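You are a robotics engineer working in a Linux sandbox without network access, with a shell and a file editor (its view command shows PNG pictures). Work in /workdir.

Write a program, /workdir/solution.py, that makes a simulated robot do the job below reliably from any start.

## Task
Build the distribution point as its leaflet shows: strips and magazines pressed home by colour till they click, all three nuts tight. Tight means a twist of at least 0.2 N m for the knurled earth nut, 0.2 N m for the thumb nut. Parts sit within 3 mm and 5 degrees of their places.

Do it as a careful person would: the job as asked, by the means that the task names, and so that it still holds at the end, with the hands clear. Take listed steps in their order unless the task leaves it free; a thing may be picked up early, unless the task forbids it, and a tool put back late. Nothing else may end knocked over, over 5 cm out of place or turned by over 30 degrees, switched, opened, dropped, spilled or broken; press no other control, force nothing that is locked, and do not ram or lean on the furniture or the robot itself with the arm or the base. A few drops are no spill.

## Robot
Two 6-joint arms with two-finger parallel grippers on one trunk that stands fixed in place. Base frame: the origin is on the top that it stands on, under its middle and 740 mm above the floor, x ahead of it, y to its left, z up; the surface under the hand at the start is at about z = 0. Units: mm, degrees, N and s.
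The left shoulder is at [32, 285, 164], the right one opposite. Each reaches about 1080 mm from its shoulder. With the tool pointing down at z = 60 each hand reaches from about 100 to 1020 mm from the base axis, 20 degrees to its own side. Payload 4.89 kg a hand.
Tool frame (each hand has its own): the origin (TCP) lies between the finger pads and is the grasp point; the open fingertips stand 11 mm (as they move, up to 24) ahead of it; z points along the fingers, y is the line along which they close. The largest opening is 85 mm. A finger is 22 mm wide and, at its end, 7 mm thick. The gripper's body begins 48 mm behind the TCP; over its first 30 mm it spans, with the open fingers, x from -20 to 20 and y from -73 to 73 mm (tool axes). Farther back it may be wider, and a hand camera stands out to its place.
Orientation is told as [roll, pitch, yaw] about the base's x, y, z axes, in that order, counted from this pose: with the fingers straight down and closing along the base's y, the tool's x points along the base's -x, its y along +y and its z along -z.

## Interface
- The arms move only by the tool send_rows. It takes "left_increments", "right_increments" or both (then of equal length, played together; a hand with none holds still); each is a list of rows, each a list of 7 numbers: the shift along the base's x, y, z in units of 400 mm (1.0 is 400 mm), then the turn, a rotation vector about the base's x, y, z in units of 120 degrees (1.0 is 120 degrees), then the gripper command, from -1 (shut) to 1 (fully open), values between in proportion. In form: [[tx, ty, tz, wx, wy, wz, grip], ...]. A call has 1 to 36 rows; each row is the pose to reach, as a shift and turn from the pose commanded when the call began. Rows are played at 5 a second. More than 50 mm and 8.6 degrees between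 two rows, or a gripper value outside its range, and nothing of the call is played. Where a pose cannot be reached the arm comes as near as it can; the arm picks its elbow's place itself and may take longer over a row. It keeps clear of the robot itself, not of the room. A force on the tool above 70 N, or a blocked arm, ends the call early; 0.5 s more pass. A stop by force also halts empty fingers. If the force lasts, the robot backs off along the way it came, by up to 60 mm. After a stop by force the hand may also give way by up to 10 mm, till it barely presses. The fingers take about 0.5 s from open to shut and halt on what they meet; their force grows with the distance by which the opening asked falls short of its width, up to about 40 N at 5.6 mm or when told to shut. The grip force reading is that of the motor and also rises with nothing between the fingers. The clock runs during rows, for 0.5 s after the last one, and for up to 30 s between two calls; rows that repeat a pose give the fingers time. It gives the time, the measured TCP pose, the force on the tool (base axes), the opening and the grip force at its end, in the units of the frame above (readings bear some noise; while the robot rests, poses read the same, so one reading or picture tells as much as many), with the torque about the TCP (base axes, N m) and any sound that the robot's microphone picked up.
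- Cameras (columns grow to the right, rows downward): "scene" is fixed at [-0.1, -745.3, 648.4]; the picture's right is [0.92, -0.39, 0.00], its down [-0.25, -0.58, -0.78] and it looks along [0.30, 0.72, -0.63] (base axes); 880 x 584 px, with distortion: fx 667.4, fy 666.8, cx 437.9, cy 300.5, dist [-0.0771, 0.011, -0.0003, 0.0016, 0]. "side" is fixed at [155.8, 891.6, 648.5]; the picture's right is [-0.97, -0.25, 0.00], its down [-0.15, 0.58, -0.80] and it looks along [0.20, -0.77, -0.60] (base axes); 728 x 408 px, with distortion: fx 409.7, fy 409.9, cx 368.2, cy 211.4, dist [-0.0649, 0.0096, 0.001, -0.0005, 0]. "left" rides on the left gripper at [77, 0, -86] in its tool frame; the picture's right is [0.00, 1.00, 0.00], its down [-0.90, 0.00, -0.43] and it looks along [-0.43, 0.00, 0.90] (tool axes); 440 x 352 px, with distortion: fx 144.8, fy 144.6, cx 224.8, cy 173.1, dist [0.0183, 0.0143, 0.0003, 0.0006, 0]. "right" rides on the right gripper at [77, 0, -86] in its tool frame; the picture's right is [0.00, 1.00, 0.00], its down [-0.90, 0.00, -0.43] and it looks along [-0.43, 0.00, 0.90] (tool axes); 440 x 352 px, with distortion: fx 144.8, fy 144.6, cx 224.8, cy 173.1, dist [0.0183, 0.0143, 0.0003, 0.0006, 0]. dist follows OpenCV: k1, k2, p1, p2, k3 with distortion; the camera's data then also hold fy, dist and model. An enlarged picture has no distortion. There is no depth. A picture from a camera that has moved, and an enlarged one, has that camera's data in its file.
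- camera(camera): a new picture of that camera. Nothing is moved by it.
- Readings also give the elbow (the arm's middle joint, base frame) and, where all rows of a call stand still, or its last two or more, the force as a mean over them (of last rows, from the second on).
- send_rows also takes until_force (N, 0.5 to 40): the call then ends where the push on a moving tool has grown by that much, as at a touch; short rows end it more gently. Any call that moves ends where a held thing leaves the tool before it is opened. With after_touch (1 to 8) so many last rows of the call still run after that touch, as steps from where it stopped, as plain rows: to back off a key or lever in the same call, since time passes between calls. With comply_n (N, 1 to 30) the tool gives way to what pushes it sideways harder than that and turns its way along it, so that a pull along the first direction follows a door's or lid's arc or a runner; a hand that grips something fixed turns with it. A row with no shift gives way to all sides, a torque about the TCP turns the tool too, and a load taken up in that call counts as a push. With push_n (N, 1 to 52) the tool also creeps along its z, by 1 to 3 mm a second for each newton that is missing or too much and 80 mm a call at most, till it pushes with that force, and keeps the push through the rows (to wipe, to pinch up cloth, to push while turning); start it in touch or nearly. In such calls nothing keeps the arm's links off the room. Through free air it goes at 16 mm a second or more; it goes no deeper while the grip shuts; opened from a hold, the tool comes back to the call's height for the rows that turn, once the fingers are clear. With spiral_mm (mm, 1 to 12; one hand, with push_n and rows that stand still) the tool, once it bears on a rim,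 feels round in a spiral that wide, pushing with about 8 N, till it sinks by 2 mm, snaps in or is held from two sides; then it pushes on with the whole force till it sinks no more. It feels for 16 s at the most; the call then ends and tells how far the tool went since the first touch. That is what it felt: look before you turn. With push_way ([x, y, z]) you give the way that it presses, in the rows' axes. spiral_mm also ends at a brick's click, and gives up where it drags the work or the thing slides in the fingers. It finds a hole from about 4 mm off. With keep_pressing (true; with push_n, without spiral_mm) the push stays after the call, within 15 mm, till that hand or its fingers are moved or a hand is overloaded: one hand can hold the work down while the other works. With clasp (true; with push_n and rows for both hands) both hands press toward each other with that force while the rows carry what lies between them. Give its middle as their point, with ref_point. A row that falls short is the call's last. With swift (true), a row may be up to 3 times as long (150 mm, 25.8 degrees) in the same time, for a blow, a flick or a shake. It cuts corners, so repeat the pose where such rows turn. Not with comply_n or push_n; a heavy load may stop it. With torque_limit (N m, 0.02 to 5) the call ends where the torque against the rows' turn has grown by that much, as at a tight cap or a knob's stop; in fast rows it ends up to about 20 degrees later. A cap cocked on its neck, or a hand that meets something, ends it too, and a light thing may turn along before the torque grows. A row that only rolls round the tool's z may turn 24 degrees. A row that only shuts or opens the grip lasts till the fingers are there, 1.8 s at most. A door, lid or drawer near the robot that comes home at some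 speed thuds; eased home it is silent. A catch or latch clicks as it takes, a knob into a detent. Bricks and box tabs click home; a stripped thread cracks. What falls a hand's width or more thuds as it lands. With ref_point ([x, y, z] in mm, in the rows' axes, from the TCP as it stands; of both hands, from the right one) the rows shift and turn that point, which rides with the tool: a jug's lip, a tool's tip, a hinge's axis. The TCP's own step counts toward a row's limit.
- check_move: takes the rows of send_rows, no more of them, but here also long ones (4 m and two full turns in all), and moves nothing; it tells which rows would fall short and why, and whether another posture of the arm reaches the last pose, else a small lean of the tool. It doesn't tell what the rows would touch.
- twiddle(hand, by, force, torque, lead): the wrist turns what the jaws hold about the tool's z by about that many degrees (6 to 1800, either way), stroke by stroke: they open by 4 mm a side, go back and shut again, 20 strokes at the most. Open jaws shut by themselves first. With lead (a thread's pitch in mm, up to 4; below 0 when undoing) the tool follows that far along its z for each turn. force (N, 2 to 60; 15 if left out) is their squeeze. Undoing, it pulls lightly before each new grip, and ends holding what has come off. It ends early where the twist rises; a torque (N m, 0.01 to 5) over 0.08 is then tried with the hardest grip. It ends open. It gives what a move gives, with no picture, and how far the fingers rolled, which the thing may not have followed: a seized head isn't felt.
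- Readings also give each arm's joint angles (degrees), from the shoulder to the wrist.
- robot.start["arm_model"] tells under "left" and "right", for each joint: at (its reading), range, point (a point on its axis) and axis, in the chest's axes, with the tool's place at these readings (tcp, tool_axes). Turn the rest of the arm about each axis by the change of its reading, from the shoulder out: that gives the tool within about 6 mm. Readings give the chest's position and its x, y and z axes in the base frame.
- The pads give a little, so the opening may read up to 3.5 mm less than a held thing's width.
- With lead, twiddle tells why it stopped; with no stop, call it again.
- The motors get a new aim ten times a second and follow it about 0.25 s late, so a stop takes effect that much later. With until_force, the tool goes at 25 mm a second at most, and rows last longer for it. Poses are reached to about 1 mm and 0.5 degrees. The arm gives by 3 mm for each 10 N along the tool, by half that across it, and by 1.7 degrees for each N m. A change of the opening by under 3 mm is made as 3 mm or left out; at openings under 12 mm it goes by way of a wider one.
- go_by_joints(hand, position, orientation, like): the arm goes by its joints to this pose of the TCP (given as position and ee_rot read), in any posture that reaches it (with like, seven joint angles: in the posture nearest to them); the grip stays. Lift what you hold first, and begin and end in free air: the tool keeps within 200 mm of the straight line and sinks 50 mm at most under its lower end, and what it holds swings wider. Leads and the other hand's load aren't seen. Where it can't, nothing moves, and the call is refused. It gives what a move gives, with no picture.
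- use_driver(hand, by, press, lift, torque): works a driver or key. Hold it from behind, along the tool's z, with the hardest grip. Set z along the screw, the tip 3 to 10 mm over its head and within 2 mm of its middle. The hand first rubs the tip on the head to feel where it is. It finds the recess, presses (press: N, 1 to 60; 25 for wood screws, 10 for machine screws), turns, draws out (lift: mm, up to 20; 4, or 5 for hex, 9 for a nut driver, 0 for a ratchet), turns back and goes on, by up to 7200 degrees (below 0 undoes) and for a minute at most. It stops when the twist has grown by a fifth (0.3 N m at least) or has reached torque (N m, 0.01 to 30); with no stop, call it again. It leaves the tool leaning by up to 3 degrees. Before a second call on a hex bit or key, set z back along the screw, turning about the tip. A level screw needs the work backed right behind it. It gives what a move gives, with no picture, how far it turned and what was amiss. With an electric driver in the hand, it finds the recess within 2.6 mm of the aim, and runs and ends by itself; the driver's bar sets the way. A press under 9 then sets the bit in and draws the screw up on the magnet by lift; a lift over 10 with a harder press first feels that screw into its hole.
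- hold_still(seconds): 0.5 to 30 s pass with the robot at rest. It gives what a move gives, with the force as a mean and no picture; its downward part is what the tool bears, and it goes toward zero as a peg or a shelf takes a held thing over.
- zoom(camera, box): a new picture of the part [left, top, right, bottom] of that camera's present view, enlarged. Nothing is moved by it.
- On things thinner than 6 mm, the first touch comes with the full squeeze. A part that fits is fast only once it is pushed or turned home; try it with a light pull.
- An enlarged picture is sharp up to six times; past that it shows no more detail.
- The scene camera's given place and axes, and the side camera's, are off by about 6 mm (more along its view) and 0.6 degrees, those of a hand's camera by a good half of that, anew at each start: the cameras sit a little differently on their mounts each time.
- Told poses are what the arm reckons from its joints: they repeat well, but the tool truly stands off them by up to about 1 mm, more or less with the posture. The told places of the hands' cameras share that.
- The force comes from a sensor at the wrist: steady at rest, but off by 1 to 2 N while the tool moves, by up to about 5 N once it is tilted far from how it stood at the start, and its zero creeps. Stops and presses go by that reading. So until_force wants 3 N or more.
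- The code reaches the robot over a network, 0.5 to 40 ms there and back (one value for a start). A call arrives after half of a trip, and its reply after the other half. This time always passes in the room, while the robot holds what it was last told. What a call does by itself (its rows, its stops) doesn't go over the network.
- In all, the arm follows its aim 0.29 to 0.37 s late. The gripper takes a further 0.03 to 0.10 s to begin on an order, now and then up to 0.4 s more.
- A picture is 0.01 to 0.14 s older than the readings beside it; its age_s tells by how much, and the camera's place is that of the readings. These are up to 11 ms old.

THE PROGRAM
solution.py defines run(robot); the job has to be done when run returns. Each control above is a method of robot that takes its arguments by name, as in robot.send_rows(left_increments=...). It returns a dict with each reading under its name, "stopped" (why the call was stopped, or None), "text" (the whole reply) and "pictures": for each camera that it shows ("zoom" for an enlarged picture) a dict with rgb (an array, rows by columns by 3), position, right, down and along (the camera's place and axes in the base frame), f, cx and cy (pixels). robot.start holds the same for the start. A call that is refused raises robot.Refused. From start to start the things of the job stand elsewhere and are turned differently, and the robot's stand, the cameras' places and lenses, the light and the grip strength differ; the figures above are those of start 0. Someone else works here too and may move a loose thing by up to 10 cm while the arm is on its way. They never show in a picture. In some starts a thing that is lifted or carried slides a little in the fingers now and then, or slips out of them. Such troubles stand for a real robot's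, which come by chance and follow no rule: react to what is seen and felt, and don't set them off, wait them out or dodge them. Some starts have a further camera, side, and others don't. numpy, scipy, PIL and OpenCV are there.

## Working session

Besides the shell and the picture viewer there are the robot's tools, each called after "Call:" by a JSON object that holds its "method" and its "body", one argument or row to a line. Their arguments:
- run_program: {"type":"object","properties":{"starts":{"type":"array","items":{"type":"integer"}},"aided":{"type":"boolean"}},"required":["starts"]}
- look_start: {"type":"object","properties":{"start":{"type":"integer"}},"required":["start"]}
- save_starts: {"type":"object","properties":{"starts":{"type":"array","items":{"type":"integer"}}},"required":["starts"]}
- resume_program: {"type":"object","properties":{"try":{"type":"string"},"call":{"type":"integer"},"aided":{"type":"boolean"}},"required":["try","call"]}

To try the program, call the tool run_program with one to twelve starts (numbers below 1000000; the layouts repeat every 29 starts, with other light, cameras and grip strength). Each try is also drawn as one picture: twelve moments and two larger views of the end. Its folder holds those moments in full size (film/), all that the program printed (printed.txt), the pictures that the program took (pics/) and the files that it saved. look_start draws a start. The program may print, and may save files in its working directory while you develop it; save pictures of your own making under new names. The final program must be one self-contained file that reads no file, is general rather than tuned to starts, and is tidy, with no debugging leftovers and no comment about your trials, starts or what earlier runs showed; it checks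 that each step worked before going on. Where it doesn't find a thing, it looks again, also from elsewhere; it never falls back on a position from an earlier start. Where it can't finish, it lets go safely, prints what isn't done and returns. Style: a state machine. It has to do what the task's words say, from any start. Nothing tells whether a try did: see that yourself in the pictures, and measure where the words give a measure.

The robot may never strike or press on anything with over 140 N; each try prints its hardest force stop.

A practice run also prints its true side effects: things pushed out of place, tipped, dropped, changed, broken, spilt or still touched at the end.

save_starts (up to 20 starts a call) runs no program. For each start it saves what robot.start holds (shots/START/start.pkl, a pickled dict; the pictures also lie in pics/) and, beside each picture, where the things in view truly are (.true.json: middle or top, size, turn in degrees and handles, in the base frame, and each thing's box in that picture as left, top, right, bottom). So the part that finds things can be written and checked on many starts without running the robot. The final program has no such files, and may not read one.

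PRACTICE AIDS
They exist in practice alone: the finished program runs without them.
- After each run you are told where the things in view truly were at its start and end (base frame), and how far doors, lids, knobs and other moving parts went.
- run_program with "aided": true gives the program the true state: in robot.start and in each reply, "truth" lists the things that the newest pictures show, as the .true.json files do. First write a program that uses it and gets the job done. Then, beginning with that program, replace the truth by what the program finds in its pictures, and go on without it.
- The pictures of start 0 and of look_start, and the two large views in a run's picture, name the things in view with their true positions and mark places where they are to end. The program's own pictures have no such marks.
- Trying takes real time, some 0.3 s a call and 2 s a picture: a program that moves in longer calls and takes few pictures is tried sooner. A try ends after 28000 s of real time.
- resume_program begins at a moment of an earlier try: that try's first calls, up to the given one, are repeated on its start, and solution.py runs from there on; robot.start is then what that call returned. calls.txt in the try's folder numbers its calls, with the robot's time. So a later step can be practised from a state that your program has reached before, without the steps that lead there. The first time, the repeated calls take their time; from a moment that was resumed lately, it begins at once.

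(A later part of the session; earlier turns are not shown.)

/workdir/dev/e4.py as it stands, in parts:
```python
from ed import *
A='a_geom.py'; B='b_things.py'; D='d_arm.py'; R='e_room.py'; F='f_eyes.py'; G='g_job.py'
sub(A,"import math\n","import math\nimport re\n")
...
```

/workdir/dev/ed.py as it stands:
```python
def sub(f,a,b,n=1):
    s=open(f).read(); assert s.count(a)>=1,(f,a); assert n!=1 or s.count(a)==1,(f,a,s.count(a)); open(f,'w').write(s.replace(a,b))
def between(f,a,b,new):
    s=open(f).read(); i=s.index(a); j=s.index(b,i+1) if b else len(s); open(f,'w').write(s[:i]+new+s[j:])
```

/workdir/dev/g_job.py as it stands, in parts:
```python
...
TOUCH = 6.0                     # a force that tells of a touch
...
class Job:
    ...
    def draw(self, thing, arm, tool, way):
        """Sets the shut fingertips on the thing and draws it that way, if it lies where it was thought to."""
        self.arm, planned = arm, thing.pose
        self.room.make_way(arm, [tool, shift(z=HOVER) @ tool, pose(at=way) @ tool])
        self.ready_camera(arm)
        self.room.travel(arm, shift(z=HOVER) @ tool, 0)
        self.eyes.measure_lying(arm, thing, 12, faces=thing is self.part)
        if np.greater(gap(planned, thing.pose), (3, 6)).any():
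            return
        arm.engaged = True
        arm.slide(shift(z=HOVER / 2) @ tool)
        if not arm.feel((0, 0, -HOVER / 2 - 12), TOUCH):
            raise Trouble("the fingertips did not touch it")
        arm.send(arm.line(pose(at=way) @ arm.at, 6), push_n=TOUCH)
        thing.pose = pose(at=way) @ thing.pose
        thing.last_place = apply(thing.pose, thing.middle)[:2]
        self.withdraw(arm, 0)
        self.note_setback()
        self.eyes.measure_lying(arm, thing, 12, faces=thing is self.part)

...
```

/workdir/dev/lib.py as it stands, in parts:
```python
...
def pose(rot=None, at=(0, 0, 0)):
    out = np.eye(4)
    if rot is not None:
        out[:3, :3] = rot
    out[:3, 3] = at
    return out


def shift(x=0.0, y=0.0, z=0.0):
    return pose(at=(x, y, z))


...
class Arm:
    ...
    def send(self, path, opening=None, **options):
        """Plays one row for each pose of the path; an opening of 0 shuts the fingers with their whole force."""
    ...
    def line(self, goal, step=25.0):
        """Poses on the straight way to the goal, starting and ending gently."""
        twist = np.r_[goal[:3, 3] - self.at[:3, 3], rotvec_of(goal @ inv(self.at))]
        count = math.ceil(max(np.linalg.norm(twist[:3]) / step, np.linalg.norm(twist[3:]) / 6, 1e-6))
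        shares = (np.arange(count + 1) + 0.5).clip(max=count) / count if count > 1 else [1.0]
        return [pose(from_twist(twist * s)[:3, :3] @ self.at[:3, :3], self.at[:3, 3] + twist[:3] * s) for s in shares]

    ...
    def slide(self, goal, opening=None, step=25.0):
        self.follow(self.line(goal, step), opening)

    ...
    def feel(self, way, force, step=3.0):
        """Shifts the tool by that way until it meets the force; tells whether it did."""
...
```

Call:
{"method": "resume_program", "body": {
  "try": "runs/025_start49",
  "call": 195
}}

```text
start 49: the program ran to its end; ended at 377 s after 13 calls; force stops 0; side effects: dp case is still touched; picture: runs/026_start49/film.png
truly, at the start (base frame, mm): distribution case middle [278.0, -313.0, 49.0], turned -74.0 degrees; cable grommet middle [494.0, -353.0, 10.0], turned -13.0 degrees; cable grommet middle [324.0, -760.0, 10.0], turned 78.0 degrees; earth bar middle [505.0, -771.0, 6.0], turned 93.0 degrees; case cover middle [245.0, -1.0, 38.0], turned -177.0 degrees; terminal strip middle [410.0, -532.0, 16.0], turned -80.0 degrees; arrester magazine middle [314.0, -698.0, 14.0], turned 1.0 degrees; terminal strip middle [181.0, -540.0, 10.0], turned -159.0 degrees; arrester magazine middle [179.0, -641.0, 14.0], turned -5.0 degrees; terminal strip middle [315.0, -555.0, 16.0], turned -76.0 degrees; arrester magazine middle [429.0, -742.0, 11.0], turned -94.0 degrees; knurled earth nut middle [498.0, -393.0, 8.0], turned -5.0 degrees; thumb nut middle [479.0, -197.0, 8.0], turned 173.0 degrees; thumb nut middle [434.0, -379.0, 8.0], turned 74.0 degrees; white kit box lid flap middle [150.0, -1011.0, 1.0], turned to 0.0 degrees (shut 90.0, open 0.0); scrap tray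 middle [385.0, 185.0, 13.0], turned -93.0 degrees
truly, at the end (base frame, mm): distribution case middle [293.0, -338.0, 49.0], turned -77.0 degrees; cable grommet middle [494.0, -353.0, 10.0], turned -13.0 degrees; cable grommet middle [324.0, -760.0, 10.0], turned 78.0 degrees; earth bar middle [235.0, -352.0, 28.0], turned 103.0 degrees; case cover middle [245.0, -1.0, 38.0], turned -177.0 degrees; terminal strip middle [410.0, -532.0, 16.0], turned -80.0 degrees; arrester magazine middle [314.0, -698.0, 14.0], turned 1.0 degrees; terminal strip middle [181.0, -540.0, 10.0], turned -159.0 degrees; arrester magazine middle [179.0, -641.0, 14.0], turned -5.0 degrees; terminal strip middle [315.0, -555.0, 16.0], turned -76.0 degrees; arrester magazine middle [429.0, -742.0, 11.0], turned -94.0 degrees; knurled earth nut middle [234.0, -352.0, 42.0], turned 35.0 degrees; thumb nut middle [479.0, -197.0, 8.0], turned 173.0 degrees; thumb nut middle [434.0, -379.0, 8.0], turned 74.0 degrees; distribution point leaflet middle [631.0, -351.0, 133.0], turned -90.0 degrees; knurled cover nut middle [299.0, 425.0, 70.0], turned -90.0 degrees
truly, parts that move: white kit box lid flap turns from 90 (shut) to 0 (open) degrees: 0 at the start, 0 to 0 on the way, 0 at the end
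(0, 0, 3) [330.3, -386.0, 32.0] [-0.2, -0.2, 15.5] [-0.4, -0.2, -0.6] [0.02, -0.05, 0.0] 0.0 None
(2.1, -2.1, 0) [332.4, -388.8, 32.3] [-0.2, -0.2, 15.5] [-0.7, 0.2, -0.5] [-0.04, -0.1, 0.01] 0.0 None
(2.1, -2.1, 0) [334.6, -389.9, 32.0] [-0.2, -0.1, 15.5] [-1.5, 1.5, 0.2] [0.0, -0.04, -0.01] 0.0 None
(2.1, -2.1, 0) [335.5, -391.2, 32.2] [-0.1, -0.1, 15.5] [-3.0, 5.5, 1.4] [-0.03, -0.01, -0.03] 0.0 None
(2.1, -2.1, 0) [337.8, -393.3, 32.3] [-0.1, -0.1, 15.5] [-2.7, 5.5, 2.0] [-0.02, 0.01, -0.03] 0.0 None
(2.1, -2.1, 0) [339.9, -395.6, 32.2] [-0.1, -0.1, 15.5] [-2.8, 5.0, -0.1] [-0.05, -0.07, -0.03] 0.0 None
(2.1, -2.1, 0) [342.0, -397.8, 32.3] [-0.1, -0.1, 15.4] [-3.4, 5.0, 1.4] [-0.05, -0.03, -0.04] 0.0 None
(2.1, -2.1, 0) [344.0, -400.1, 32.7] [-0.1, -0.1, 15.4] [-4.1, 4.5, 1.3] [0.05, -0.1, -0.03] 0.0 None
(2.1, -2.1, 0) [346.7, -402.2, 32.8] [-0.1, -0.1, 15.4] [-4.4, 5.3, 1.9] [-0.06, -0.1, -0.04] 0.0 None
(2.1, -2.1, 0) [348.8, -404.2, 32.3] [-0.1, -0.1, 15.5] [-3.0, 5.3, -0.2] [-0.03, -0.06, -0.03] 0.0 None
(-6, 6, 0) [343.6, -399.2, 32.2] [-0.2, -0.2, 15.5] [0.4, -0.2, -0.5] [0.02, 0.07, -0.01] 0.0 None
(2.66, -9.64, 0) [345.4, -407.7, 32.4] [-0.1, -0.1, 15.5] [-1.4, 6.3, 1.5] [-0.1, 0.04, -0.02] 0.0 None
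(2.66, -9.64, 0) [348.2, -416.8, 32.5] [-0.1, -0.1, 15.5] [-3.0, 6.4, 0.9] [-0.09, -0.08, -0.05] 0.0 None
```

```bash
cd /workdir/dev; cat > e5.py <<'E'
from ed import *
sub('g_job.py','''        arm.send(arm.line(pose(at=way) @ arm.at, 6), push_n=TOUCH)
        thing.pose = pose(at=way) @ thing.pose
''','''        start = arm.at
        if thing is self.case:
            arm.slide(shift(z=3) @ start)
            arm.feel(way, 4 * TOUCH)
        else:
            arm.send(arm.line(pose(at=way) @ start, 6), push_n=TOUCH)
        thing.pose = shift(*0.9 * (arm.at - start)[:2, 3]) @ thing.pose
''')
sub('g_job.py','Sets the shut fingertips on the thing and draws it that way, if it lies where it was thought to.','Draws the thing that way with the shut fingertips, if it lies where it was thought to.')
E
python3 e5.py; python3 sl.py 025_start48 490 520 j | cut -c1-360
```

```text
#490 L {left: 13r [0.1,0.5,35,0,0,0,-0.4],until_force: 12.0} -> t803.1; p[349.6,-225.6,108.7]; r[-0.3,-0.8,-80.4]; F[0,-0.8,-0.3]; M[0.1,-0.01,-0.02]; w25.5; ff0.1; joint angles: [54.7,33.9,0,81.2,115.7,89.4,-25.6]
#491 L {left: 4r [0.1,0.5,35,0,0,0,-0.4]} -> t804.5; p[349.3,-224.6,144.3]; r[-0.3,-0.8,-80.4]; F[0.3,-0.5,-0.6]; M[0.06,0.04,-0.03]; w25.5; ff0.1; joint angles: [54.7,31.9,0,79,111.5,89.4,-25.7]
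STATE check blue magazine left t=804 call=491 way=(105,44)
see 492_166 lying case q=0.82 like=0.77/0.8 d=[-0.2 -0.8 -0.6 0 0 0] at=[286.4 -238.6 -0.6] yaw=-80.2 up=[0 0 1] px=0.8 cpu=2.4
see 493_167 seated blue magazine q=0.88 like=0.82/1.0 d=[-0.1 0.2 0.4 0 0.1 -0] at=[349.5 -227.5 42.8] yaw=-80.2 up=[0 0 1] px=2.1 cpu=0.5
STATE approach cover left t=804 call=493 way=None
#494 L check_move {left: 10r [-54.2,295.1,10.6,0.8,-0.2,9.8,-0.4]} -> every row is in reach
#495 L {left: 11r [-54.2,295.1,10.6,0.8,-0.2,9.8,-0.3]} -> t811.4; p[295.6,70.4,154.5]; r[0,-0.1,-70.6]; F[0.3,-0.3,-0.4]; M[0.04,0.03,-0.02]; w29.7; ff0.2; joint angles: [37.4,-5.8,0,124.9,119.1,89.9,-33.2]
see 496_168 lying cover q=0.86 like=0.80/0.9 d=[-1.4 0.9 -0.6 0 0 -0.1] at=[295.2 68.9 -0.6] yaw=109.4 up=[0 0 1] px=0.9 cpu=0.5
#497 L check_move {left: 1r [-1,-1.3,-70.9,-0,-0.1,-0,-0.3]} -> every row is in reach
STATE grip cover left t=811 call=497 way=(5,30)
#498 L {left: 4r [-1,-1.3,-28.9,-0,-0.1,-0,-0.3]} -> t813.6; p[293.9,68.9,125.4]; r[0,0,-70.6]; F[0.6,-0.5,-0.1]; M[0.05,0.09,-0.01]; w29.7; ff0.0; joint angles: [37.8,-3.2,0,127.5,124.3,90,-32.9]
#499 L {left: 15r [0,-0,-42,0,0,0,-0.3],until_force: 6.0} -> t817.2; p[294.2,68.9,83.4]; r[0,0,-70.6]; F[-0.3,-0.3,0.3]; M[0.05,-0.04,-0.02]; w29.7; ff0.0; joint angles: [37.8,1.3,0,130.9,132.3,90,-32.8]
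see 500_169 lying cover q=0.91 like=0.90/0.8 d=[0.1 0.1 -0.8 0 0 0] at=[295.1 68.9 -0.8] yaw=109.4 up=[0 0 1] px=0.8 cpu=0.6
#501 L {left: 2r [0.3,0.4,0,-0,-0.1,-0,-0.3],until_force: 6.0} -> t819.0; p[294.9,69.4,83.6]; r[0,-0.1,-70.6]; F[0.3,0.3,-0.1]; M[-0.05,0.03,-0.01]; w29.7; ff0.0; joint angles: [37.6,1.3,0,130.9,132.3,90,-33]
#502 L {left: 1r [0,0,0,0,0,0,-1]} -> t820.1; p[294.7,69.4,83.6]; r[0,-0.1,-70.6]; F[0,-0.1,-0.5]; mF[0.1,-0.25,0.24]; M[-0.04,-0.19,0.02]; w14.0; ff32.9; joint angles: [37.6,1.2,0,131,132.3,90,-33]
see 503_170 learn_hold cover q=0.91 like=0.00/0.0 d=[-0.3 -0.1 0.1 0 0 -0] at=[295.3 68.9 -0.9] yaw=109.4 up=[0 0 1] px=0.8 cpu=0.1
#504 L {left: 2r [0,0,25,0,0,0,-1]} -> t821.4; p[294.7,69.7,108.4]; r[0,0,-70.6]; F[0,-0.7,-3.6]; M[0.09,0.01,-0.01]; w14.0; ff32.5; joint angles: [37.6,-1.6,0,129,127.4,90,-33]
see 505_171 hold cover* q=0.94 like=0.00/0.0 d=[0 0 0.0 -0.1 0.1 -0] at=[295.3 69.4 24.5] yaw=109.4 up=[0 0 1] px=0.8 cpu=0.1
STATE carry cover left t=821 call=505 way=(5,30) hold=[-0.3 -0.1 0.1 -0.1 0 -0]
#506 L check_move {left: 11r [-9,-307.9,95,-0.1,-0.1,-9.6,-1]} -> every row is in reach
#507 L {left: 12r [-9,-307.9,95,-0.1,-0.1,-9.6,-1]} -> t824.8; p[297.1,-231.7,204.7]; r[2.6,1.3,-79.7]; F[29.9,25.1,1.2]; M[0.9,-0.87,-0.11]; w14.0; ff32.8; joint angles: [59.9,28.5,0,74.9,103,92.9,-19.8]; the right upper arm leant on something,up to 34 N; hardest press of base,trunk or arm so far: 34 N
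TROUBLE in carry: the left arm did not get through: it fell short
STATE recover cover left t=825 call=507 way=(5,30) hold=[-0.3 -0.1 0.1 -0.1 0 -0]
#508 R hold_still {seconds: 0.5} -> t825.8; p[407.4,-499.7,441.3]; r[0.2,0.1,-34.9]; F[-0.1,0.2,0.1]; mF[-0.12,0.04,0.35]; M[-0.02,-0.01,0]; w45.5; ff0.1; joint angles: [-35.1,-19.6,0,91.9,72.1,89.8,-0.2]; the right upper arm leant on something,up to 34 N; hardest press of base,trunk or arm so far: 34 N
STATE carry cover left t=826 call=508 way=(5,30) hold=[-0.3 -0.1 0.1 -0.1 0 -0]
#509 L check_move {left: 30r [-10.9,-7.1,-1.7,-3.8,-2.7,179.4,-1]} -> every row is in reach
#510 L {left: 36r [-187.1,299.6,147.2,-4,-2.4,168.7,-1]} -> t834.8; p[98.7,61,350.4]; r[-2.4,-1.7,88.5]; F[0,0,-3.5]; M[0.01,0.01,-0.02]; w14.0; ff33.0; joint angles: [64.2,-20.6,0,106,85.1,93,152.6]; the right upper arm leant on something,up to 34 N; hardest press of base,trunk or arm so far: 34 N
TROUBLE in carry: the left arm did not get through: it fell short
STATE recover cover left t=835 call=510 way=(5,30) hold=[-0.3 -0.1 0.1 -0.1 0 -0]
#511 R hold_still {seconds: 0.5} -> t835.9; p[407.4,-499.6,441.3]; r[0.1,0.1,-34.9]; F[-0.1,0,0.5]; mF[-0.12,-0.04,0.33]; M[0.02,-0.01,0]; w45.5; ff0.2; joint angles: [-35.1,-19.7,0,91.9,72.2,89.9,-0.2]; hardest press of base,trunk or arm so far: 34 N
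STATE carry cover left t=836 call=511 way=(5,30) hold=[-0.3 -0.1 0.1 -0.1 0 -0]
#512 L check_move {left: 14r [187.4,-299.7,-147.4,-1.9,2.3,11.3,-1]} -> every row is in reach
#513 L {left: 15r [187.4,-299.7,-147.4,-1.9,2.3,11.3,-1]} -> t839.8; p[286.3,-238.8,235.9]; r[-0.2,-0.1,99.8]; F[0.2,-0.5,0]; M[0.07,0.04,-0.01]; w0.0; ff26.4; joint angles: [60,27.6,0,71.7,99.2,90.2,159.9]; the right upper arm leant on something,up to 13 N; heard: thud; hardest press of base,trunk or arm so far: 34 N; STOP 13 (left hand): the held thing lef
TROUBLE in carry: the left arm did not get through: STOP 13 (left hand): the held thing left the tool; =meas
STATE recover cover left t=840 call=513 way=(5,30) hold=[-0.3 -0.1 0.1 -0.1 0 -0]
#514 R hold_still {seconds: 0.5} -> t840.8; p[407.4,-499.6,441.3]; r[0.1,0.1,-34.9]; F[-0.5,0.2,0]; mF[-0.35,0.01,0.35]; M[-0.03,-0.07,0]; w45.5; ff0.1; joint angles: [-35.1,-19.7,0,91.9,72.2,89.9,-0.2]; hardest press of base,trunk or arm so far: 34 N
STATE find cover left t=841 call=514 way=(5,30)
#515 L check_move {left: 22r [121.1,738.6,206.4,0.1,0.3,-64.8,-1]} -> every row is in reach
#516 L {left: 23r [121.1,738.6,206.4,0.1,0.3,-64.8,-1]} -> t846.3; p[406.7,499.6,442]; r[0.1,0.1,35.1]; F[0.1,-0.9,-0.6]; M[0.14,0,-0.01]; w0.0; ff26.5; joint angles: [-35,-19.6,0,91.8,72,90.1,0.1]; hardest press of base,trunk or arm so far: 34 N
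#517 R check_move {right: 9r [-120.9,184,-141.3,-0.1,0,-55.1,0.1]} -> every row is in reach
#518 R {right: 10r [-120.9,184,-141.3,-0.1,0,-55.1,1]} -> t849.1; p[286.3,-315.5,300.2]; r[0.1,-0.1,-89.9]; F[-0.6,-0.5,0.7]; M[0.1,-0.11,0]; w85.0; ff0.1; joint angles: [-7.7,-40.9,0,122.6,81.8,90,82.2]; hardest press of base,trunk or arm so far: 34 N
see 520_172 identify cover~ q=0.43 like=0.64/0.8 d=[1.6 -20.0 0 0 0 6.2] at=[490.3 -169.3 -0] yaw=118.7 up=[0 0 1] px=1.1 cpu=0.2
```

View /workdir/runs/025_start48/film.png

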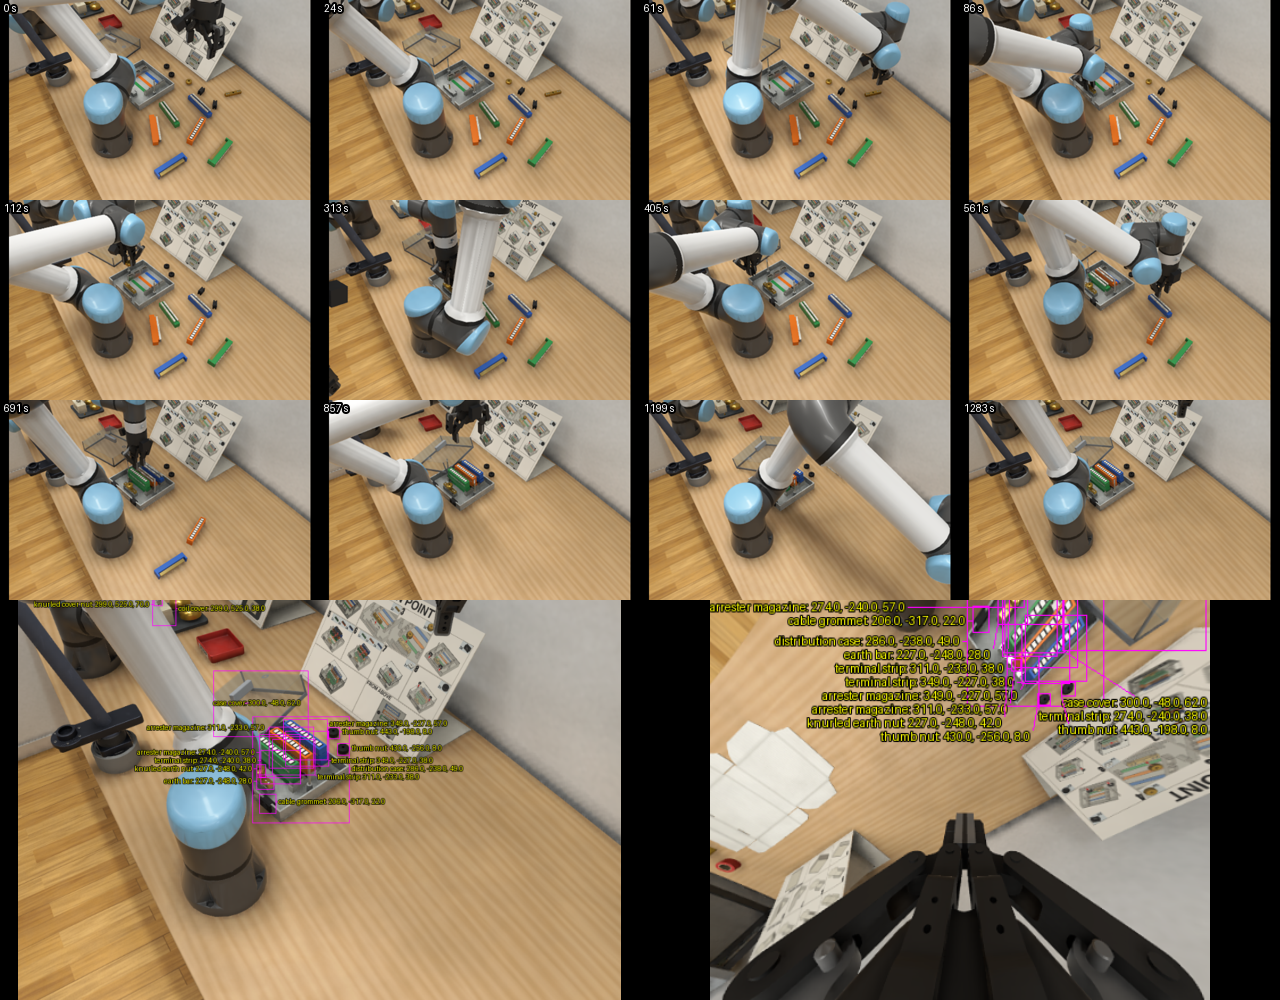

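```bash
cd /workdir/dev; python3 sl.py 025_start48 520 640 j | grep -v "check_move\|hold_still\|STATE recover" | sed 's/hardest press of base.*N;/ /; s/the force on the tool passed its limit/LIMIT/; s/(the readings are from after the stop)//' | awk '/^see/{ if ($0 !~ /cover/) next } {print}' | cut -c1-300 | head -90
```

```text
see 520_172 identify cover~ q=0.43 like=0.64/0.8 d=[1.6 -20.0 0 0 0 6.2] at=[490.3 -169.3 -0] yaw=118.7 up=[0 0 1] px=1.1 cpu=0.2
see 521_173 identify cover~ q=0.39 like=0.60/1.0 d=[-1.9 -18.0 0 0 0 5.9] at=[549.8 -320.8 -0] yaw=118.4 up=[0 0 1] px=0.9 cpu=0.1
see 525_176 rummage cover~ q=0.41 like=0.63/0.5 d=[2.2 -1.4 -31.6 90.2 7.8 -9.2] at=[256.7 -231.3 18.9] yaw=97.9 up=[-0.2 1.0 -0] px=1.0 cpu=7.3
see 525_177 rummage cover~ q=0.39 like=0.59/0.6 d=[2.2 -1.6 6.3 -0.7 -9.4 -0.6] at=[256.5 -231.2 98.8] yaw=97.4 up=[0 1.0 0] px=1.3 cpu=3.7
see 526_178 rummage cover~ q=0.39 like=0.58/0.7 d=[-12.4 -8.1 -10.8 118.9 -8.0 16.6] at=[441.7 -210.1 62.4] yaw=117.5 up=[0.2 0.9 -0.5] px=1.2 cpu=6.6
#528 R {right: 21r [54.3,131.5,-60.8,-0.1,0,134.9,1]} -> t880.9; p[340.5,-183.6,239.2]; r[-0.1,0,44.7]; F[-0.8,-0.9,0.9]; M[0.13,-0.13,0.01]; w85.0; ff0.0; joint angles: [18.7,-19.5,0,121.8,102.3,90.1,-26]; hardest press of base,trunk or arm so far: 34 N
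see 530_179 identify cover~ q=0.54 like=0.85/0.7 d=[20.4 -9.9 0.1 0 0 -5.8] at=[640.2 -256.3 0.1] yaw=16.7 up=[0 0 1] px=1.1 cpu=0.1
see 531_180 identify cover~ q=0.35 like=0.24/0.9 d=[0.4 16.9 -0.1 0 -0.1 -3.5] at=[294.4 -37.6 -0.1] yaw=26.5 up=[0 0 1] px=1.1 cpu=0.1
see 532_181 identify cover~ q=0.47 like=0.76/1.0 d=[-10.5 -17.2 0 0 0.0 6.2] at=[552.5 -7.8 -0] yaw=133.7 up=[0 0 1] px=1.4 cpu=0.1
see 535_184 rummage cover~ q=0.35 like=0.49/0.6 d=[15.2 9.8 -37.7 89.9 17.4 -15.7] at=[248.8 -235.1 11.9] yaw=96.3 up=[-0.4 0.9 -0] px=1.0 cpu=7.7
see 536_185 rummage cover~ q=0.37 like=0.36/0.9 d=[-2.6 -7.4 -44.8 144.5 -7.6 -46.1] at=[297.4 -43.4 40.2] yaw=24.9 up=[0 0.5 -0.9] px=1.3 cpu=7.5
#538 R {right: 24r [-101.1,-106,0.2,0,-0,-168.9,1]} -> t913.2; p[239.6,-290.1,239.7]; r[0.1,0.3,-124.2]; F[-0.3,-0.5,1]; M[0.09,-0.05,0.01]; w85.0; ff0.1; joint angles: [-1.6,-48,0,133.2,85.5,89.8,122.6]; hardest press of base,trunk or arm so far: 34 N
#539 R {right: 3r [-7.7,-3.6,0,0,-0,-10.8,1]} -> t914.5; p[232,-293.5,239.4]; r[0.1,0,-134.9]; F[-0.6,-0.3,0.8]; M[0.05,-0.09,0.01]; w85.0; ff0.1; joint angles: [-2.4,-49.6,0,133.5,83.9,90.1,132.5]; hardest press of base,trunk or arm so far: 34 N
see 541_186 identify cover~ q=0.45 like=0.67/0.2 d=[5.4 7.6 0.2 0 0.1 3.6] at=[304.6 -62.0 0.2] yaw=26.1 up=[0 0 1] px=1.0 cpu=0.1
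see 545_187 rummage cover~ q=0.37 like=0.54/0.6 d=[10.5 3.4 -49.2 89.4 16.9 -15.5] at=[253.5 -240.4 0.4] yaw=96.3 up=[-0.4 0.9 0] px=0.9 cpu=8.8
see 546_188 rummage cover~ q=0.39 like=0.61/0.1 d=[12.9 -1.5 -22.5 -114.4 -0.9 30.2] at=[328.9 -108.4 49.5] yaw=26.0 up=[0 -0.9 -0.5] px=1.2 cpu=7.1
#548 R {right: 21r [89.9,193.3,240,-0,0,134.8,1]} -> t940.6; p[321.8,-99.9,479.4]; r[-0.2,0,0]; F[-0.7,-1.1,0.2]; M[0.16,-0.12,0]; w85.0; ff0.1; joint angles: [31.9,-10.1,0,79.3,69.1,90.2,31.9]; hardest press of base,trunk or arm so far: 34 N
see 550_189 identify cover~ q=0.56 like=0.80/1.0 d=[7.4 -15.0 0 0 0 -0.1] at=[619.3 -27.9 -0] yaw=7.4 up=[0 0 1] px=1.3 cpu=0.2
see 551_190 identify cover~ q=0.49 like=0.48/1.0 d=[-12.7 -1.2 0.4 0 0.0 -3.3] at=[304.6 -58.9 0.4] yaw=26.7 up=[0 0 1] px=0.9 cpu=0.1
see 552_191 identify cover~ q=0.20 like=0.19/0.9 d=[20.5 20.4 0 0.0 0 0.1] at=[602.1 298.9 0] yaw=90.1 up=[0 0 1] px=1.2 cpu=0.1
see 555_196 rummage cover~ q=0.46 like=0.71/0.6 d=[9.8 8.1 -42.4 90.9 18.0 2.3] at=[249.0 -224.4 6] yaw=95.4 up=[-0.4 0.9 0] px=1.2 cpu=7.7
see 555_197 rummage cover~ q=0.37 like=0.46/1.0 d=[-3.2 0.2 20.3 -0.3 -23.4 -3.5] at=[242.0 -206.0 98.8] yaw=93.4 up=[0 1.0 -0] px=1.5 cpu=3.6
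see 556_198 rummage cover~ q=0.54 like=0.64/1.0 d=[-4.3 7.5 -9.9 -147.4 7.1 20] at=[311.6 -67.2 71.4] yaw=24.5 up=[0 -0.5 -0.9] px=1.0 cpu=8.2
see 556_199 rummage cover~ q=0.44 like=0.42/0.9 d=[-5.0 -4.4 -23.7 146.6 -14.1 -21.8] at=[302.2 -56.0 -0] yaw=24.6 up=[0 0 1] px=0.9 cpu=4.3
see 557_200 rummage cover~ q=0.29 like=0.34/0.9 d=[13.7 -2.6 -44.2 -89.7 22.5 -16.2] at=[499.0 -270.8 9.4] yaw=84.3 up=[-0.3 -0.9 -0.1] px=1.3 cpu=9.2
#559 R {right: 9r [-0,-250.4,-0,0.2,-0.1,0,1]} -> t988.5; p[321.6,-350,479.9]; r[0.2,0.1,0]; F[-0.9,-0.2,0.2]; M[0.03,-0.13,0]; w85.0; ff0.0; joint angles: [-14.9,-29.4,0,90.8,61.3,89.8,-14.9]; hardest press of base,trunk or arm so far: 34 N
see 561_201 identify cover~ q=0.63 like=0.91/1.0 d=[7.8 -5.1 0 0 0.1 2.5] at=[622.6 -254.7 -0] yaw=92.5 up=[0 0 1] px=1.3 cpu=0.2
see 562_202 identify cover~ q=0.39 like=0.52/1.0 d=[11.9 -18.1 0 0 0.0 6.4] at=[593.7 85.6 -0] yaw=51.4 up=[0 0 1] px=1.0 cpu=0.2
see 563_203 identify cover~ q=0.35 like=0.35/1.0 d=[-2.3 3.5 0 0 0 3.3] at=[316.3 -45.6 -0] yaw=33.3 up=[0 0 1] px=0.9 cpu=0.2
see 564_204 identify cover~ q=0.47 like=0.70/1.0 d=[7.0 -17.4 0 0 0.0 3.2] at=[709.9 -425.4 -0] yaw=93.2 up=[0 0 1] px=1.2 cpu=0.2
see 565_205 rummage cover~ q=0.47 like=0.61/0.5 d=[4.6 3.3 -35.1 88.1 0.4 -15.7] at=[253.7 -242.2 15.8] yaw=98.0 up=[0 1.0 0] px=1.2 cpu=8.4
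see 565_206 rummage cover~ q=0.47 like=0.56/0.9 d=[5.6 -3.2 9.3 0.4 -0.1 -0.4] at=[249.2 -252.7 98.8] yaw=97.7 up=[0 1.0 0] px=1.4 cpu=3.6
see 566_207 rummage cover~ q=0.34 like=0.28/1.0 d=[-15.6 -4.8 -26.6 142.9 -6.6 -51.8] at=[299.4 -50.1 52.9] yaw=25.3 up=[0 0.5 -0.9] px=1.0 cpu=8.4
see 567_208 rummage cover~ q=0.30 like=0.39/0.9 d=[9.8 7.1 33.6 28.9 -10.3 -2] at=[443.5 -160.8 53.3] yaw=10.2 up=[0.2 0.4 0.9] px=1.3 cpu=8.5
#569 R {right: 7r [85.5,-149.6,-38.2,-0.3,-0,-35,1]} -> t1036.3; p[407.2,-500,441.2]; r[-0.1,-0.1,-34.9]; F[-1.4,-0.3,0.7]; M[0.04,-0.22,0.03]; w85.0; ff0.0; joint angles: [-35,-19.8,0,92.1,72.4,90.1,-0.1]; hardest press of base,trunk or arm so far: 34 N
#571 L {left: 12r [-85.3,-349.7,38.1,-0,0,-35,1]} -> t1039.4; p[321.9,150.1,480.3]; r[0.3,0,0]; F[0.4,-0.1,-0.2]; M[0.04,0.05,-0.02]; w85.0; ff0.1; joint angles: [25.2,-15.1,0,82.9,67.7,90.3,25.2]; hardest press of base,trunk or arm so far: 34 N
see 573_209 identify cover~ q=0.42 like=0.51/0.6 d=[-2.2 -0.8 0 -0.1 0 0] at=[623.3 420.1 0] yaw=90.0 up=[0 0 1] px=1.3 cpu=0.1
see 574_210 identify cover~ q=0.61 like=0.79/0.7 d=[-1.6 -3.2 0.2 -0.1 0 -2.7] at=[605.9 -48.9 0.2] yaw=94.8 up=[0 0 1] px=1.3 cpu=0.1
see 575_211 identify cover~ q=0.32 like=0.45/1.0 d=[5.7 7.0 0 0 0 -6.3] at=[564.0 598.7 -0] yaw=38.7 up=[0 0 1] px=1.0 cpu=0.1
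see 576_212 identify cover~ q=0.36 like=0.61/1.0 d=[17.8 -2.0 0 0.0 0 6.6] at=[694.5 257.6 0] yaw=96.6 up=[0 0 1] px=1.2 cpu=0.1
see 577_213 identify cover~ q=0.46 like=0.70/1.0 d=[-17.4 -20.1 0 0 0 -2.9] at=[601.5 -288.3 0] yaw=132.1 up=[0 0 1] px=1.0 cpu=0.1
see 578_214 rummage cover~ q=0.46 like=0.56/0.7 d=[16.2 -2.7 17.7 -83.7 18.3 -34.4] at=[325.6 -174.4 55.2] yaw=98.1 up=[-0.4 -0.9 0] px=1.1 cpu=7.7
see 578_215 rummage cover~ q=0.46 like=0.59/0.9 d=[12.7 4.0 -14.1 -0.7 -23.7 1.7] at=[315.9 -131.4 98.8] yaw=99.8 up=[0 -1.0 0] px=1.2 cpu=3.5
see 579_216 rummage cover~ q=0.51 like=0.55/1.0 d=[14.9 4.9 -10.2 159.2 0.4 83.1] at=[315.1 -46.1 71.7] yaw=119.6 up=[0.2 0 -1] px=1.1 cpu=7.2
see 579_217 rummage cover~ q=0.43 like=0.51/1.0 d=[-1.7 1.8 -0.7 -0.6 0.3 -2.2] at=[312.4 -46.2 79.3] yaw=118.0 up=[0.2 0 -1] px=1.1 cpu=3.2
#581 L {left: 9r [-0.6,249.7,0.3,-0.3,-0.1,-0,1]} -> t1082.7; p[321.3,399.9,480.1]; r[-0.1,-0.1,-0.1]; F[0.8,-0.5,0.3]; M[0.08,0.08,-0.01]; w85.0; ff0.1; joint angles: [-26.5,-30.7,0,91.2,60.6,89.9,-26.6]; hardest press of base,trunk or arm so far: 34 N
see 583_218 identify cover~ q=0.54 like=0.69/0.9 d=[-15.0 -9.7 0 0 0 5.9] at=[607.2 -64.5 -0] yaw=95.9 up=[0 0 1] px=1.2 cpu=0.1
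see 584_219 identify cover~ q=0.48 like=0.63/1.0 d=[-0.2 -0.2 0 0.0 0 5.9] at=[637.7 398.2 0] yaw=178.4 up=[0 0 1] px=1.3 cpu=0.1
see 585_220 identify cover~ q=0.11 like=-0.05/1.0 d=[1.7 2.0 0 0 0 2.9] at=[369.2 530.0 0] yaw=2.9 up=[0 0 1] px=1.2 cpu=0.1
see 586_221 identify cover~ q=0.32 like=0.42/0.8 d=[-9.9 -20.4 0 0 0 -6.3] at=[677.9 220.5 0] yaw=83.7 up=[0 0 1] px=1.2 cpu=0.1
see 587_222 rummage cover~ q=0.28 like=0.31/1.0 d=[-15.1 2.6 46.6 -39.1 -19.4 -51.7] at=[271.7 17.8 80.5] yaw=85.7 up=[0.4 -0.8 0.4] px=1.1 cpu=7.2
see 588_223 rummage cover~ q=0.35 like=0.42/1.0 d=[-12.6 -7.5 -33.9 -115.6 -7.4 -132.9] at=[397.9 -47.4 67.4] yaw=100.6 up=[0.4 0 -0.9] px=1.2 cpu=7.4
#590 L {left: 7r [85.4,99.6,-37.7,0,-0,35,1]} -> t1113.8; p[406.9,498.9,442.5]; r[0,-0.2,35]; F[0.6,0.1,0.1]; M[-0.02,0.08,-0.02]; w85.0; ff0.1; joint angles: [-35,-19.8,0,91.9,72.3,90,0]; hardest press of base,trunk or arm so far: 34 N
#592 R {right: 7r [-85.3,-100.7,38,-0,0,35,1]} -> t1115.9; p[321.9,-601.2,479.5]; r[0.1,-0.3,-0.1]; F[-0.9,0,0.8]; M[0.01,-0.13,0]; w85.0; ff0.0; joint angles: [-59.8,-23.2,0,88,65,89.7,-59.7]; hardest press of base,trunk or arm so far: 34 N
see 594_224 identify cover~ q=0.49 like=0.72/1.0 d=[17.4 -12.2 0 0 0.1 6.1] at=[600.9 -159.5 -0] yaw=51.1 up=[0 0 1] px=1.0 cpu=0.1
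see 595_225 identify cover~ q=0.29 like=0.31/1.0 d=[-20.6 -2.9 0.1 -0.1 0 -0] at=[515.4 -986.3 0.1] yaw=90.0 up=[0 0 1] px=1.2 cpu=0.2
see 596_226 identify cover~ q=0.38 like=0.54/1.0 d=[19.5 2.7 0 0 0 -5.7] at=[689.8 -668.7 -0] yaw=84.3 up=[0 0 1] px=1.2 cpu=0.1
see 597_227 rummage cover~ q=0.49 like=0.69/0.4 d=[3.7 -3.7 -36.0 -1.9 27.4 5.6] at=[287.4 -260.1 -10.5] yaw=96.0 up=[-0.5 -0.1 0.9] px=1.1 cpu=7.6
see 597_228 rummage cover~ q=0.31 like=0.28/0.8 d=[8.2 -3.7 11.8 66.5 -17.5 -68.8] at=[242.9 -288.9 98.8] yaw=99.3 up=[0 1.0 0] px=1.4 cpu=3.5
#599 R {right: 8r [-0.2,-249,0,-0.1,0.2,0.1,1]} -> t1141.0; p[322.1,-850.1,478.7]; r[-0.2,0,-0.1]; F[-0.9,0.1,0.5]; M[-0.01,-0.14,0.01]; w85.0; ff0.1; joint angles: [-74.1,2.1,0,68.3,70.6,90,-74]; hardest press of base,trunk or arm so far: 34 N
see 601_229 identify cover~ q=0.69 like=0.91/1.0 d=[0.2 -3.1 0.2 -0.1 0 0.2] at=[515.6 -1138.9 0.2] yaw=90.2 up=[0 0 1] px=1.3 cpu=0.1
see 602_230 identify cover~ q=0.58 like=0.84/1.0 d=[4.5 -0.3 0 0 0 -2.7] at=[182.0 -981.8 -0] yaw=-2.7 up=[0 0 1] px=1.0 cpu=0.1
see 603_231 identify cover~ q=0.65 like=1.00/1.0 d=[-19.5 15.1 0 0 0.0 0.1] at=[575.6 -1313.5 -0] yaw=135.1 up=[0 0 1] px=1.0 cpu=0.1
FOUND case [286.3 -238.6 47.6] 1.00; cover [515.5 -1138.9 37.4] 0.69 MISSING []
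STATE approach cover left t=1141 call=604 way=(5,30)
#606 R {right: 15r [193.1,-289.4,-325.3,0.1,0.1,90.3,-0.3]} -> t1159.5; p[497.2,-1127.1,198.3]; r[-0.1,-0.3,87.3]; F[-5.9,1.8,3.9]; M[0.02,-0.28,0.08]; w24.8; ff0.1; joint angles: [-67.6,50.8,0,38.1,88.7,89.8,-155];   STOP 15 (right hand): LIMIT at 70 N ; =meas
#607 R {right: 6r [-36.1,55.1,48.5,-0.3,0.1,-19.1,-0.3]} -> t1161.4; p[460.1,-1071.4,246.3]; r[0.1,-0.2,67.9]; F[-0.6,-0.8,0.1]; M[0.13,-0.11,0.01]; w30.1; ff0.0; joint angles: [-68.6,38,0,53.6,91.4,89.9,-136.5];   stops so far: 1,the hardest at 70 N
TROUBLE in approach: the right arm did not get through: STOP 15 (right hand): LIMIT at 70 N ; =meas
STATE approach cover right t=1162 call=608 way=(0,30)
#610 R {right: 25r [55.2,-67.4,-92.6,-0,0.3,-157.7,-0.3]} -> t1167.4; p[495,-1125.1,195.6]; r[0.7,0.3,-62.2]; F[-5.5,0.3,3.3]; M[0.03,-0.11,0.11]; w30.4; ff0.0; joint angles: [-67.9,50.3,0,39.3,89.2,89.4,-5.7];   STOP 22 (right hand): LIMIT at 70 N ; =meas
#611 R {right: 5r [5.1,4.1,-3.7,-0.6,0.4,14.7,-0.3]} -> t1169.0; p[498.2,-1123.3,194.9]; r[-0.1,0.2,-47.9]; F[-8.1,-6.2,7.9]; M[0.18,-0.31,-0.04]; w30.1; ff0.0; joint angles: [-67.3,50.2,0,39.7,89.7,90.2,-19.4];   stops so far: 2,the hardest at 70 N
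TROUBLE in approach: the right arm did not get through: STOP 22 (right hand): LIMIT at 70 N ; =meas
STATE approach cover right t=1170 call=612 way=(5,30)
#614 R {right: 31r [17.2,8.9,-41.6,-14.5,-5.8,-41.7,-0.3]} -> t1176.9; p[491.3,-1078.6,187.6]; r[-0.3,-14.2,-88.4]; F[-5.8,0.6,4.4]; M[0.25,-0.16,0.16]; w22.4; ff0.2; joint angles: [-64.8,36.3,0,69.6,118.7,95.9,23];   STOP 30 (right hand): LIMIT at 71 N ; =meas
#615 R {right: 6r [-28,71.7,-7.3,-0.8,-0.4,-1.4,-0.3]} -> t1178.8; p[463.7,-1006.4,178.6]; r[-0.1,-15.2,-90.1]; F[-0.5,-1.7,0.6]; M[0.26,-0.09,0.06]; w30.4; ff0.1; joint angles: [-64,26.6,0,86.8,127.1,96.8,25.3];   stops so far: 3,the hardest at 71 N
TROUBLE in approach: the right arm did not get through: STOP 30 (right hand): LIMIT at 71 N ; =meas
STATE approach cover right t=1180 call=616 way=(7,30)
#618 R {right: 25r [48.5,-80.5,-30.4,-1.8,64.1,157.3,-0.3]} -> t1185.4; p[484.3,-1090.1,169.6]; r[-17.9,22.5,54]; F[-5.1,-1.3,3.1]; M[0.32,-0.21,0.06]; w31.1; ff0.0; joint angles: [-64.3,34.6,0,82.3,143.6,100.1,-124.4];   STOP 25 (right hand): LIMIT at 75 N ; =meas
#619 R {right: 5r [17.5,18.8,-16.4,2.3,-3.8,-11.6,-0.3]} -> t1187.1; p[488,-1082.5,168.2]; r[-20.2,20.9,40.2]; F[-41.3,-24.3,25.2]; M[-0.4,-0.08,-0.53]; w31.5; ff0.1; joint angles: [-62.5,35.2,0,81.3,141.5,104.5,-109.7];   stops so far: 4,the hardest at 75 N
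TROUBLE in approach: the right arm did not get through: it fell short
STATE approach cover right t=1188 call=620 way=(3,30)
#622 R {right: 11r [27.2,-9.1,-21.7,-0.5,20.8,40.7,-0.3]} -> t1190.4; p[497.2,-1089.8,199.3]; r[-10.4,24.3,69.1]; F[-12.6,2.8,6.4]; M[0.26,-0.48,0.3]; w29.0; ff0.2; joint angles: [-63.6,34.2,0,76.9,135.6,100.1,-137.1];   STOP 8 (right hand): LIMIT at 77 N ; =meas
#623 R {right: 5r [-2.4,5,3.2,-2.8,-4.7,-14.8,-0.3]} -> t1192.1; p[495.8,-1085.4,200.6]; r[-15.3,25.3,52]; F[-0.3,-2.2,0.5]; M[0.32,-0.06,0.04]; w30.4; ff0.0; joint angles: [-61.7,34.3,0,77.5,136.8,105.7,-120.7];   stops so far: 5,the hardest at 77 N
TROUBLE in approach: the right arm did not get through: STOP 8 (right hand): LIMIT at 77 N ; =meas
STATE approach cover right t=1193 call=624 way=(3,30)
#626 R {right: 25r [19.5,-6.1,-53.9,-0.2,14.5,30.9,-0.3]} -> t1198.7; p[478,-1020,159.5]; r[0.5,29.3,90.6]; F[-2.2,0.9,3.8]; M[0.23,-0.11,0.1]; w30.8; ff0.1; joint angles: [-61.1,28.6,0,93.8,148.5,103.9,-154.7];   STOP 24 (right hand): LIMIT at 70 N ; =meas
#627 R {right: 5r [-30.7,52.5,9.1,-0.7,-0.5,-0.2,-0.3]} -> t1200.4; p[447.8,-967.6,167.4]; r[-0.1,29.8,89.8]; F[-0.2,-1.8,0.7]; M[0.27,-0.05,0.05]; w30.4; ff0.1; joint angles: [-61.2,21.1,0,104.4,152.2,103.9,-154.3];   stops so far: 6,the hardest at 77 N
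TROUBLE in approach: the right arm did not get through: STOP 24 (right hand): LIMIT at 70 N ; =meas
STATE approach cover right t=1201 call=628 way=(3,30)
STATE drag cover right t=1201 call=628 way=None
```

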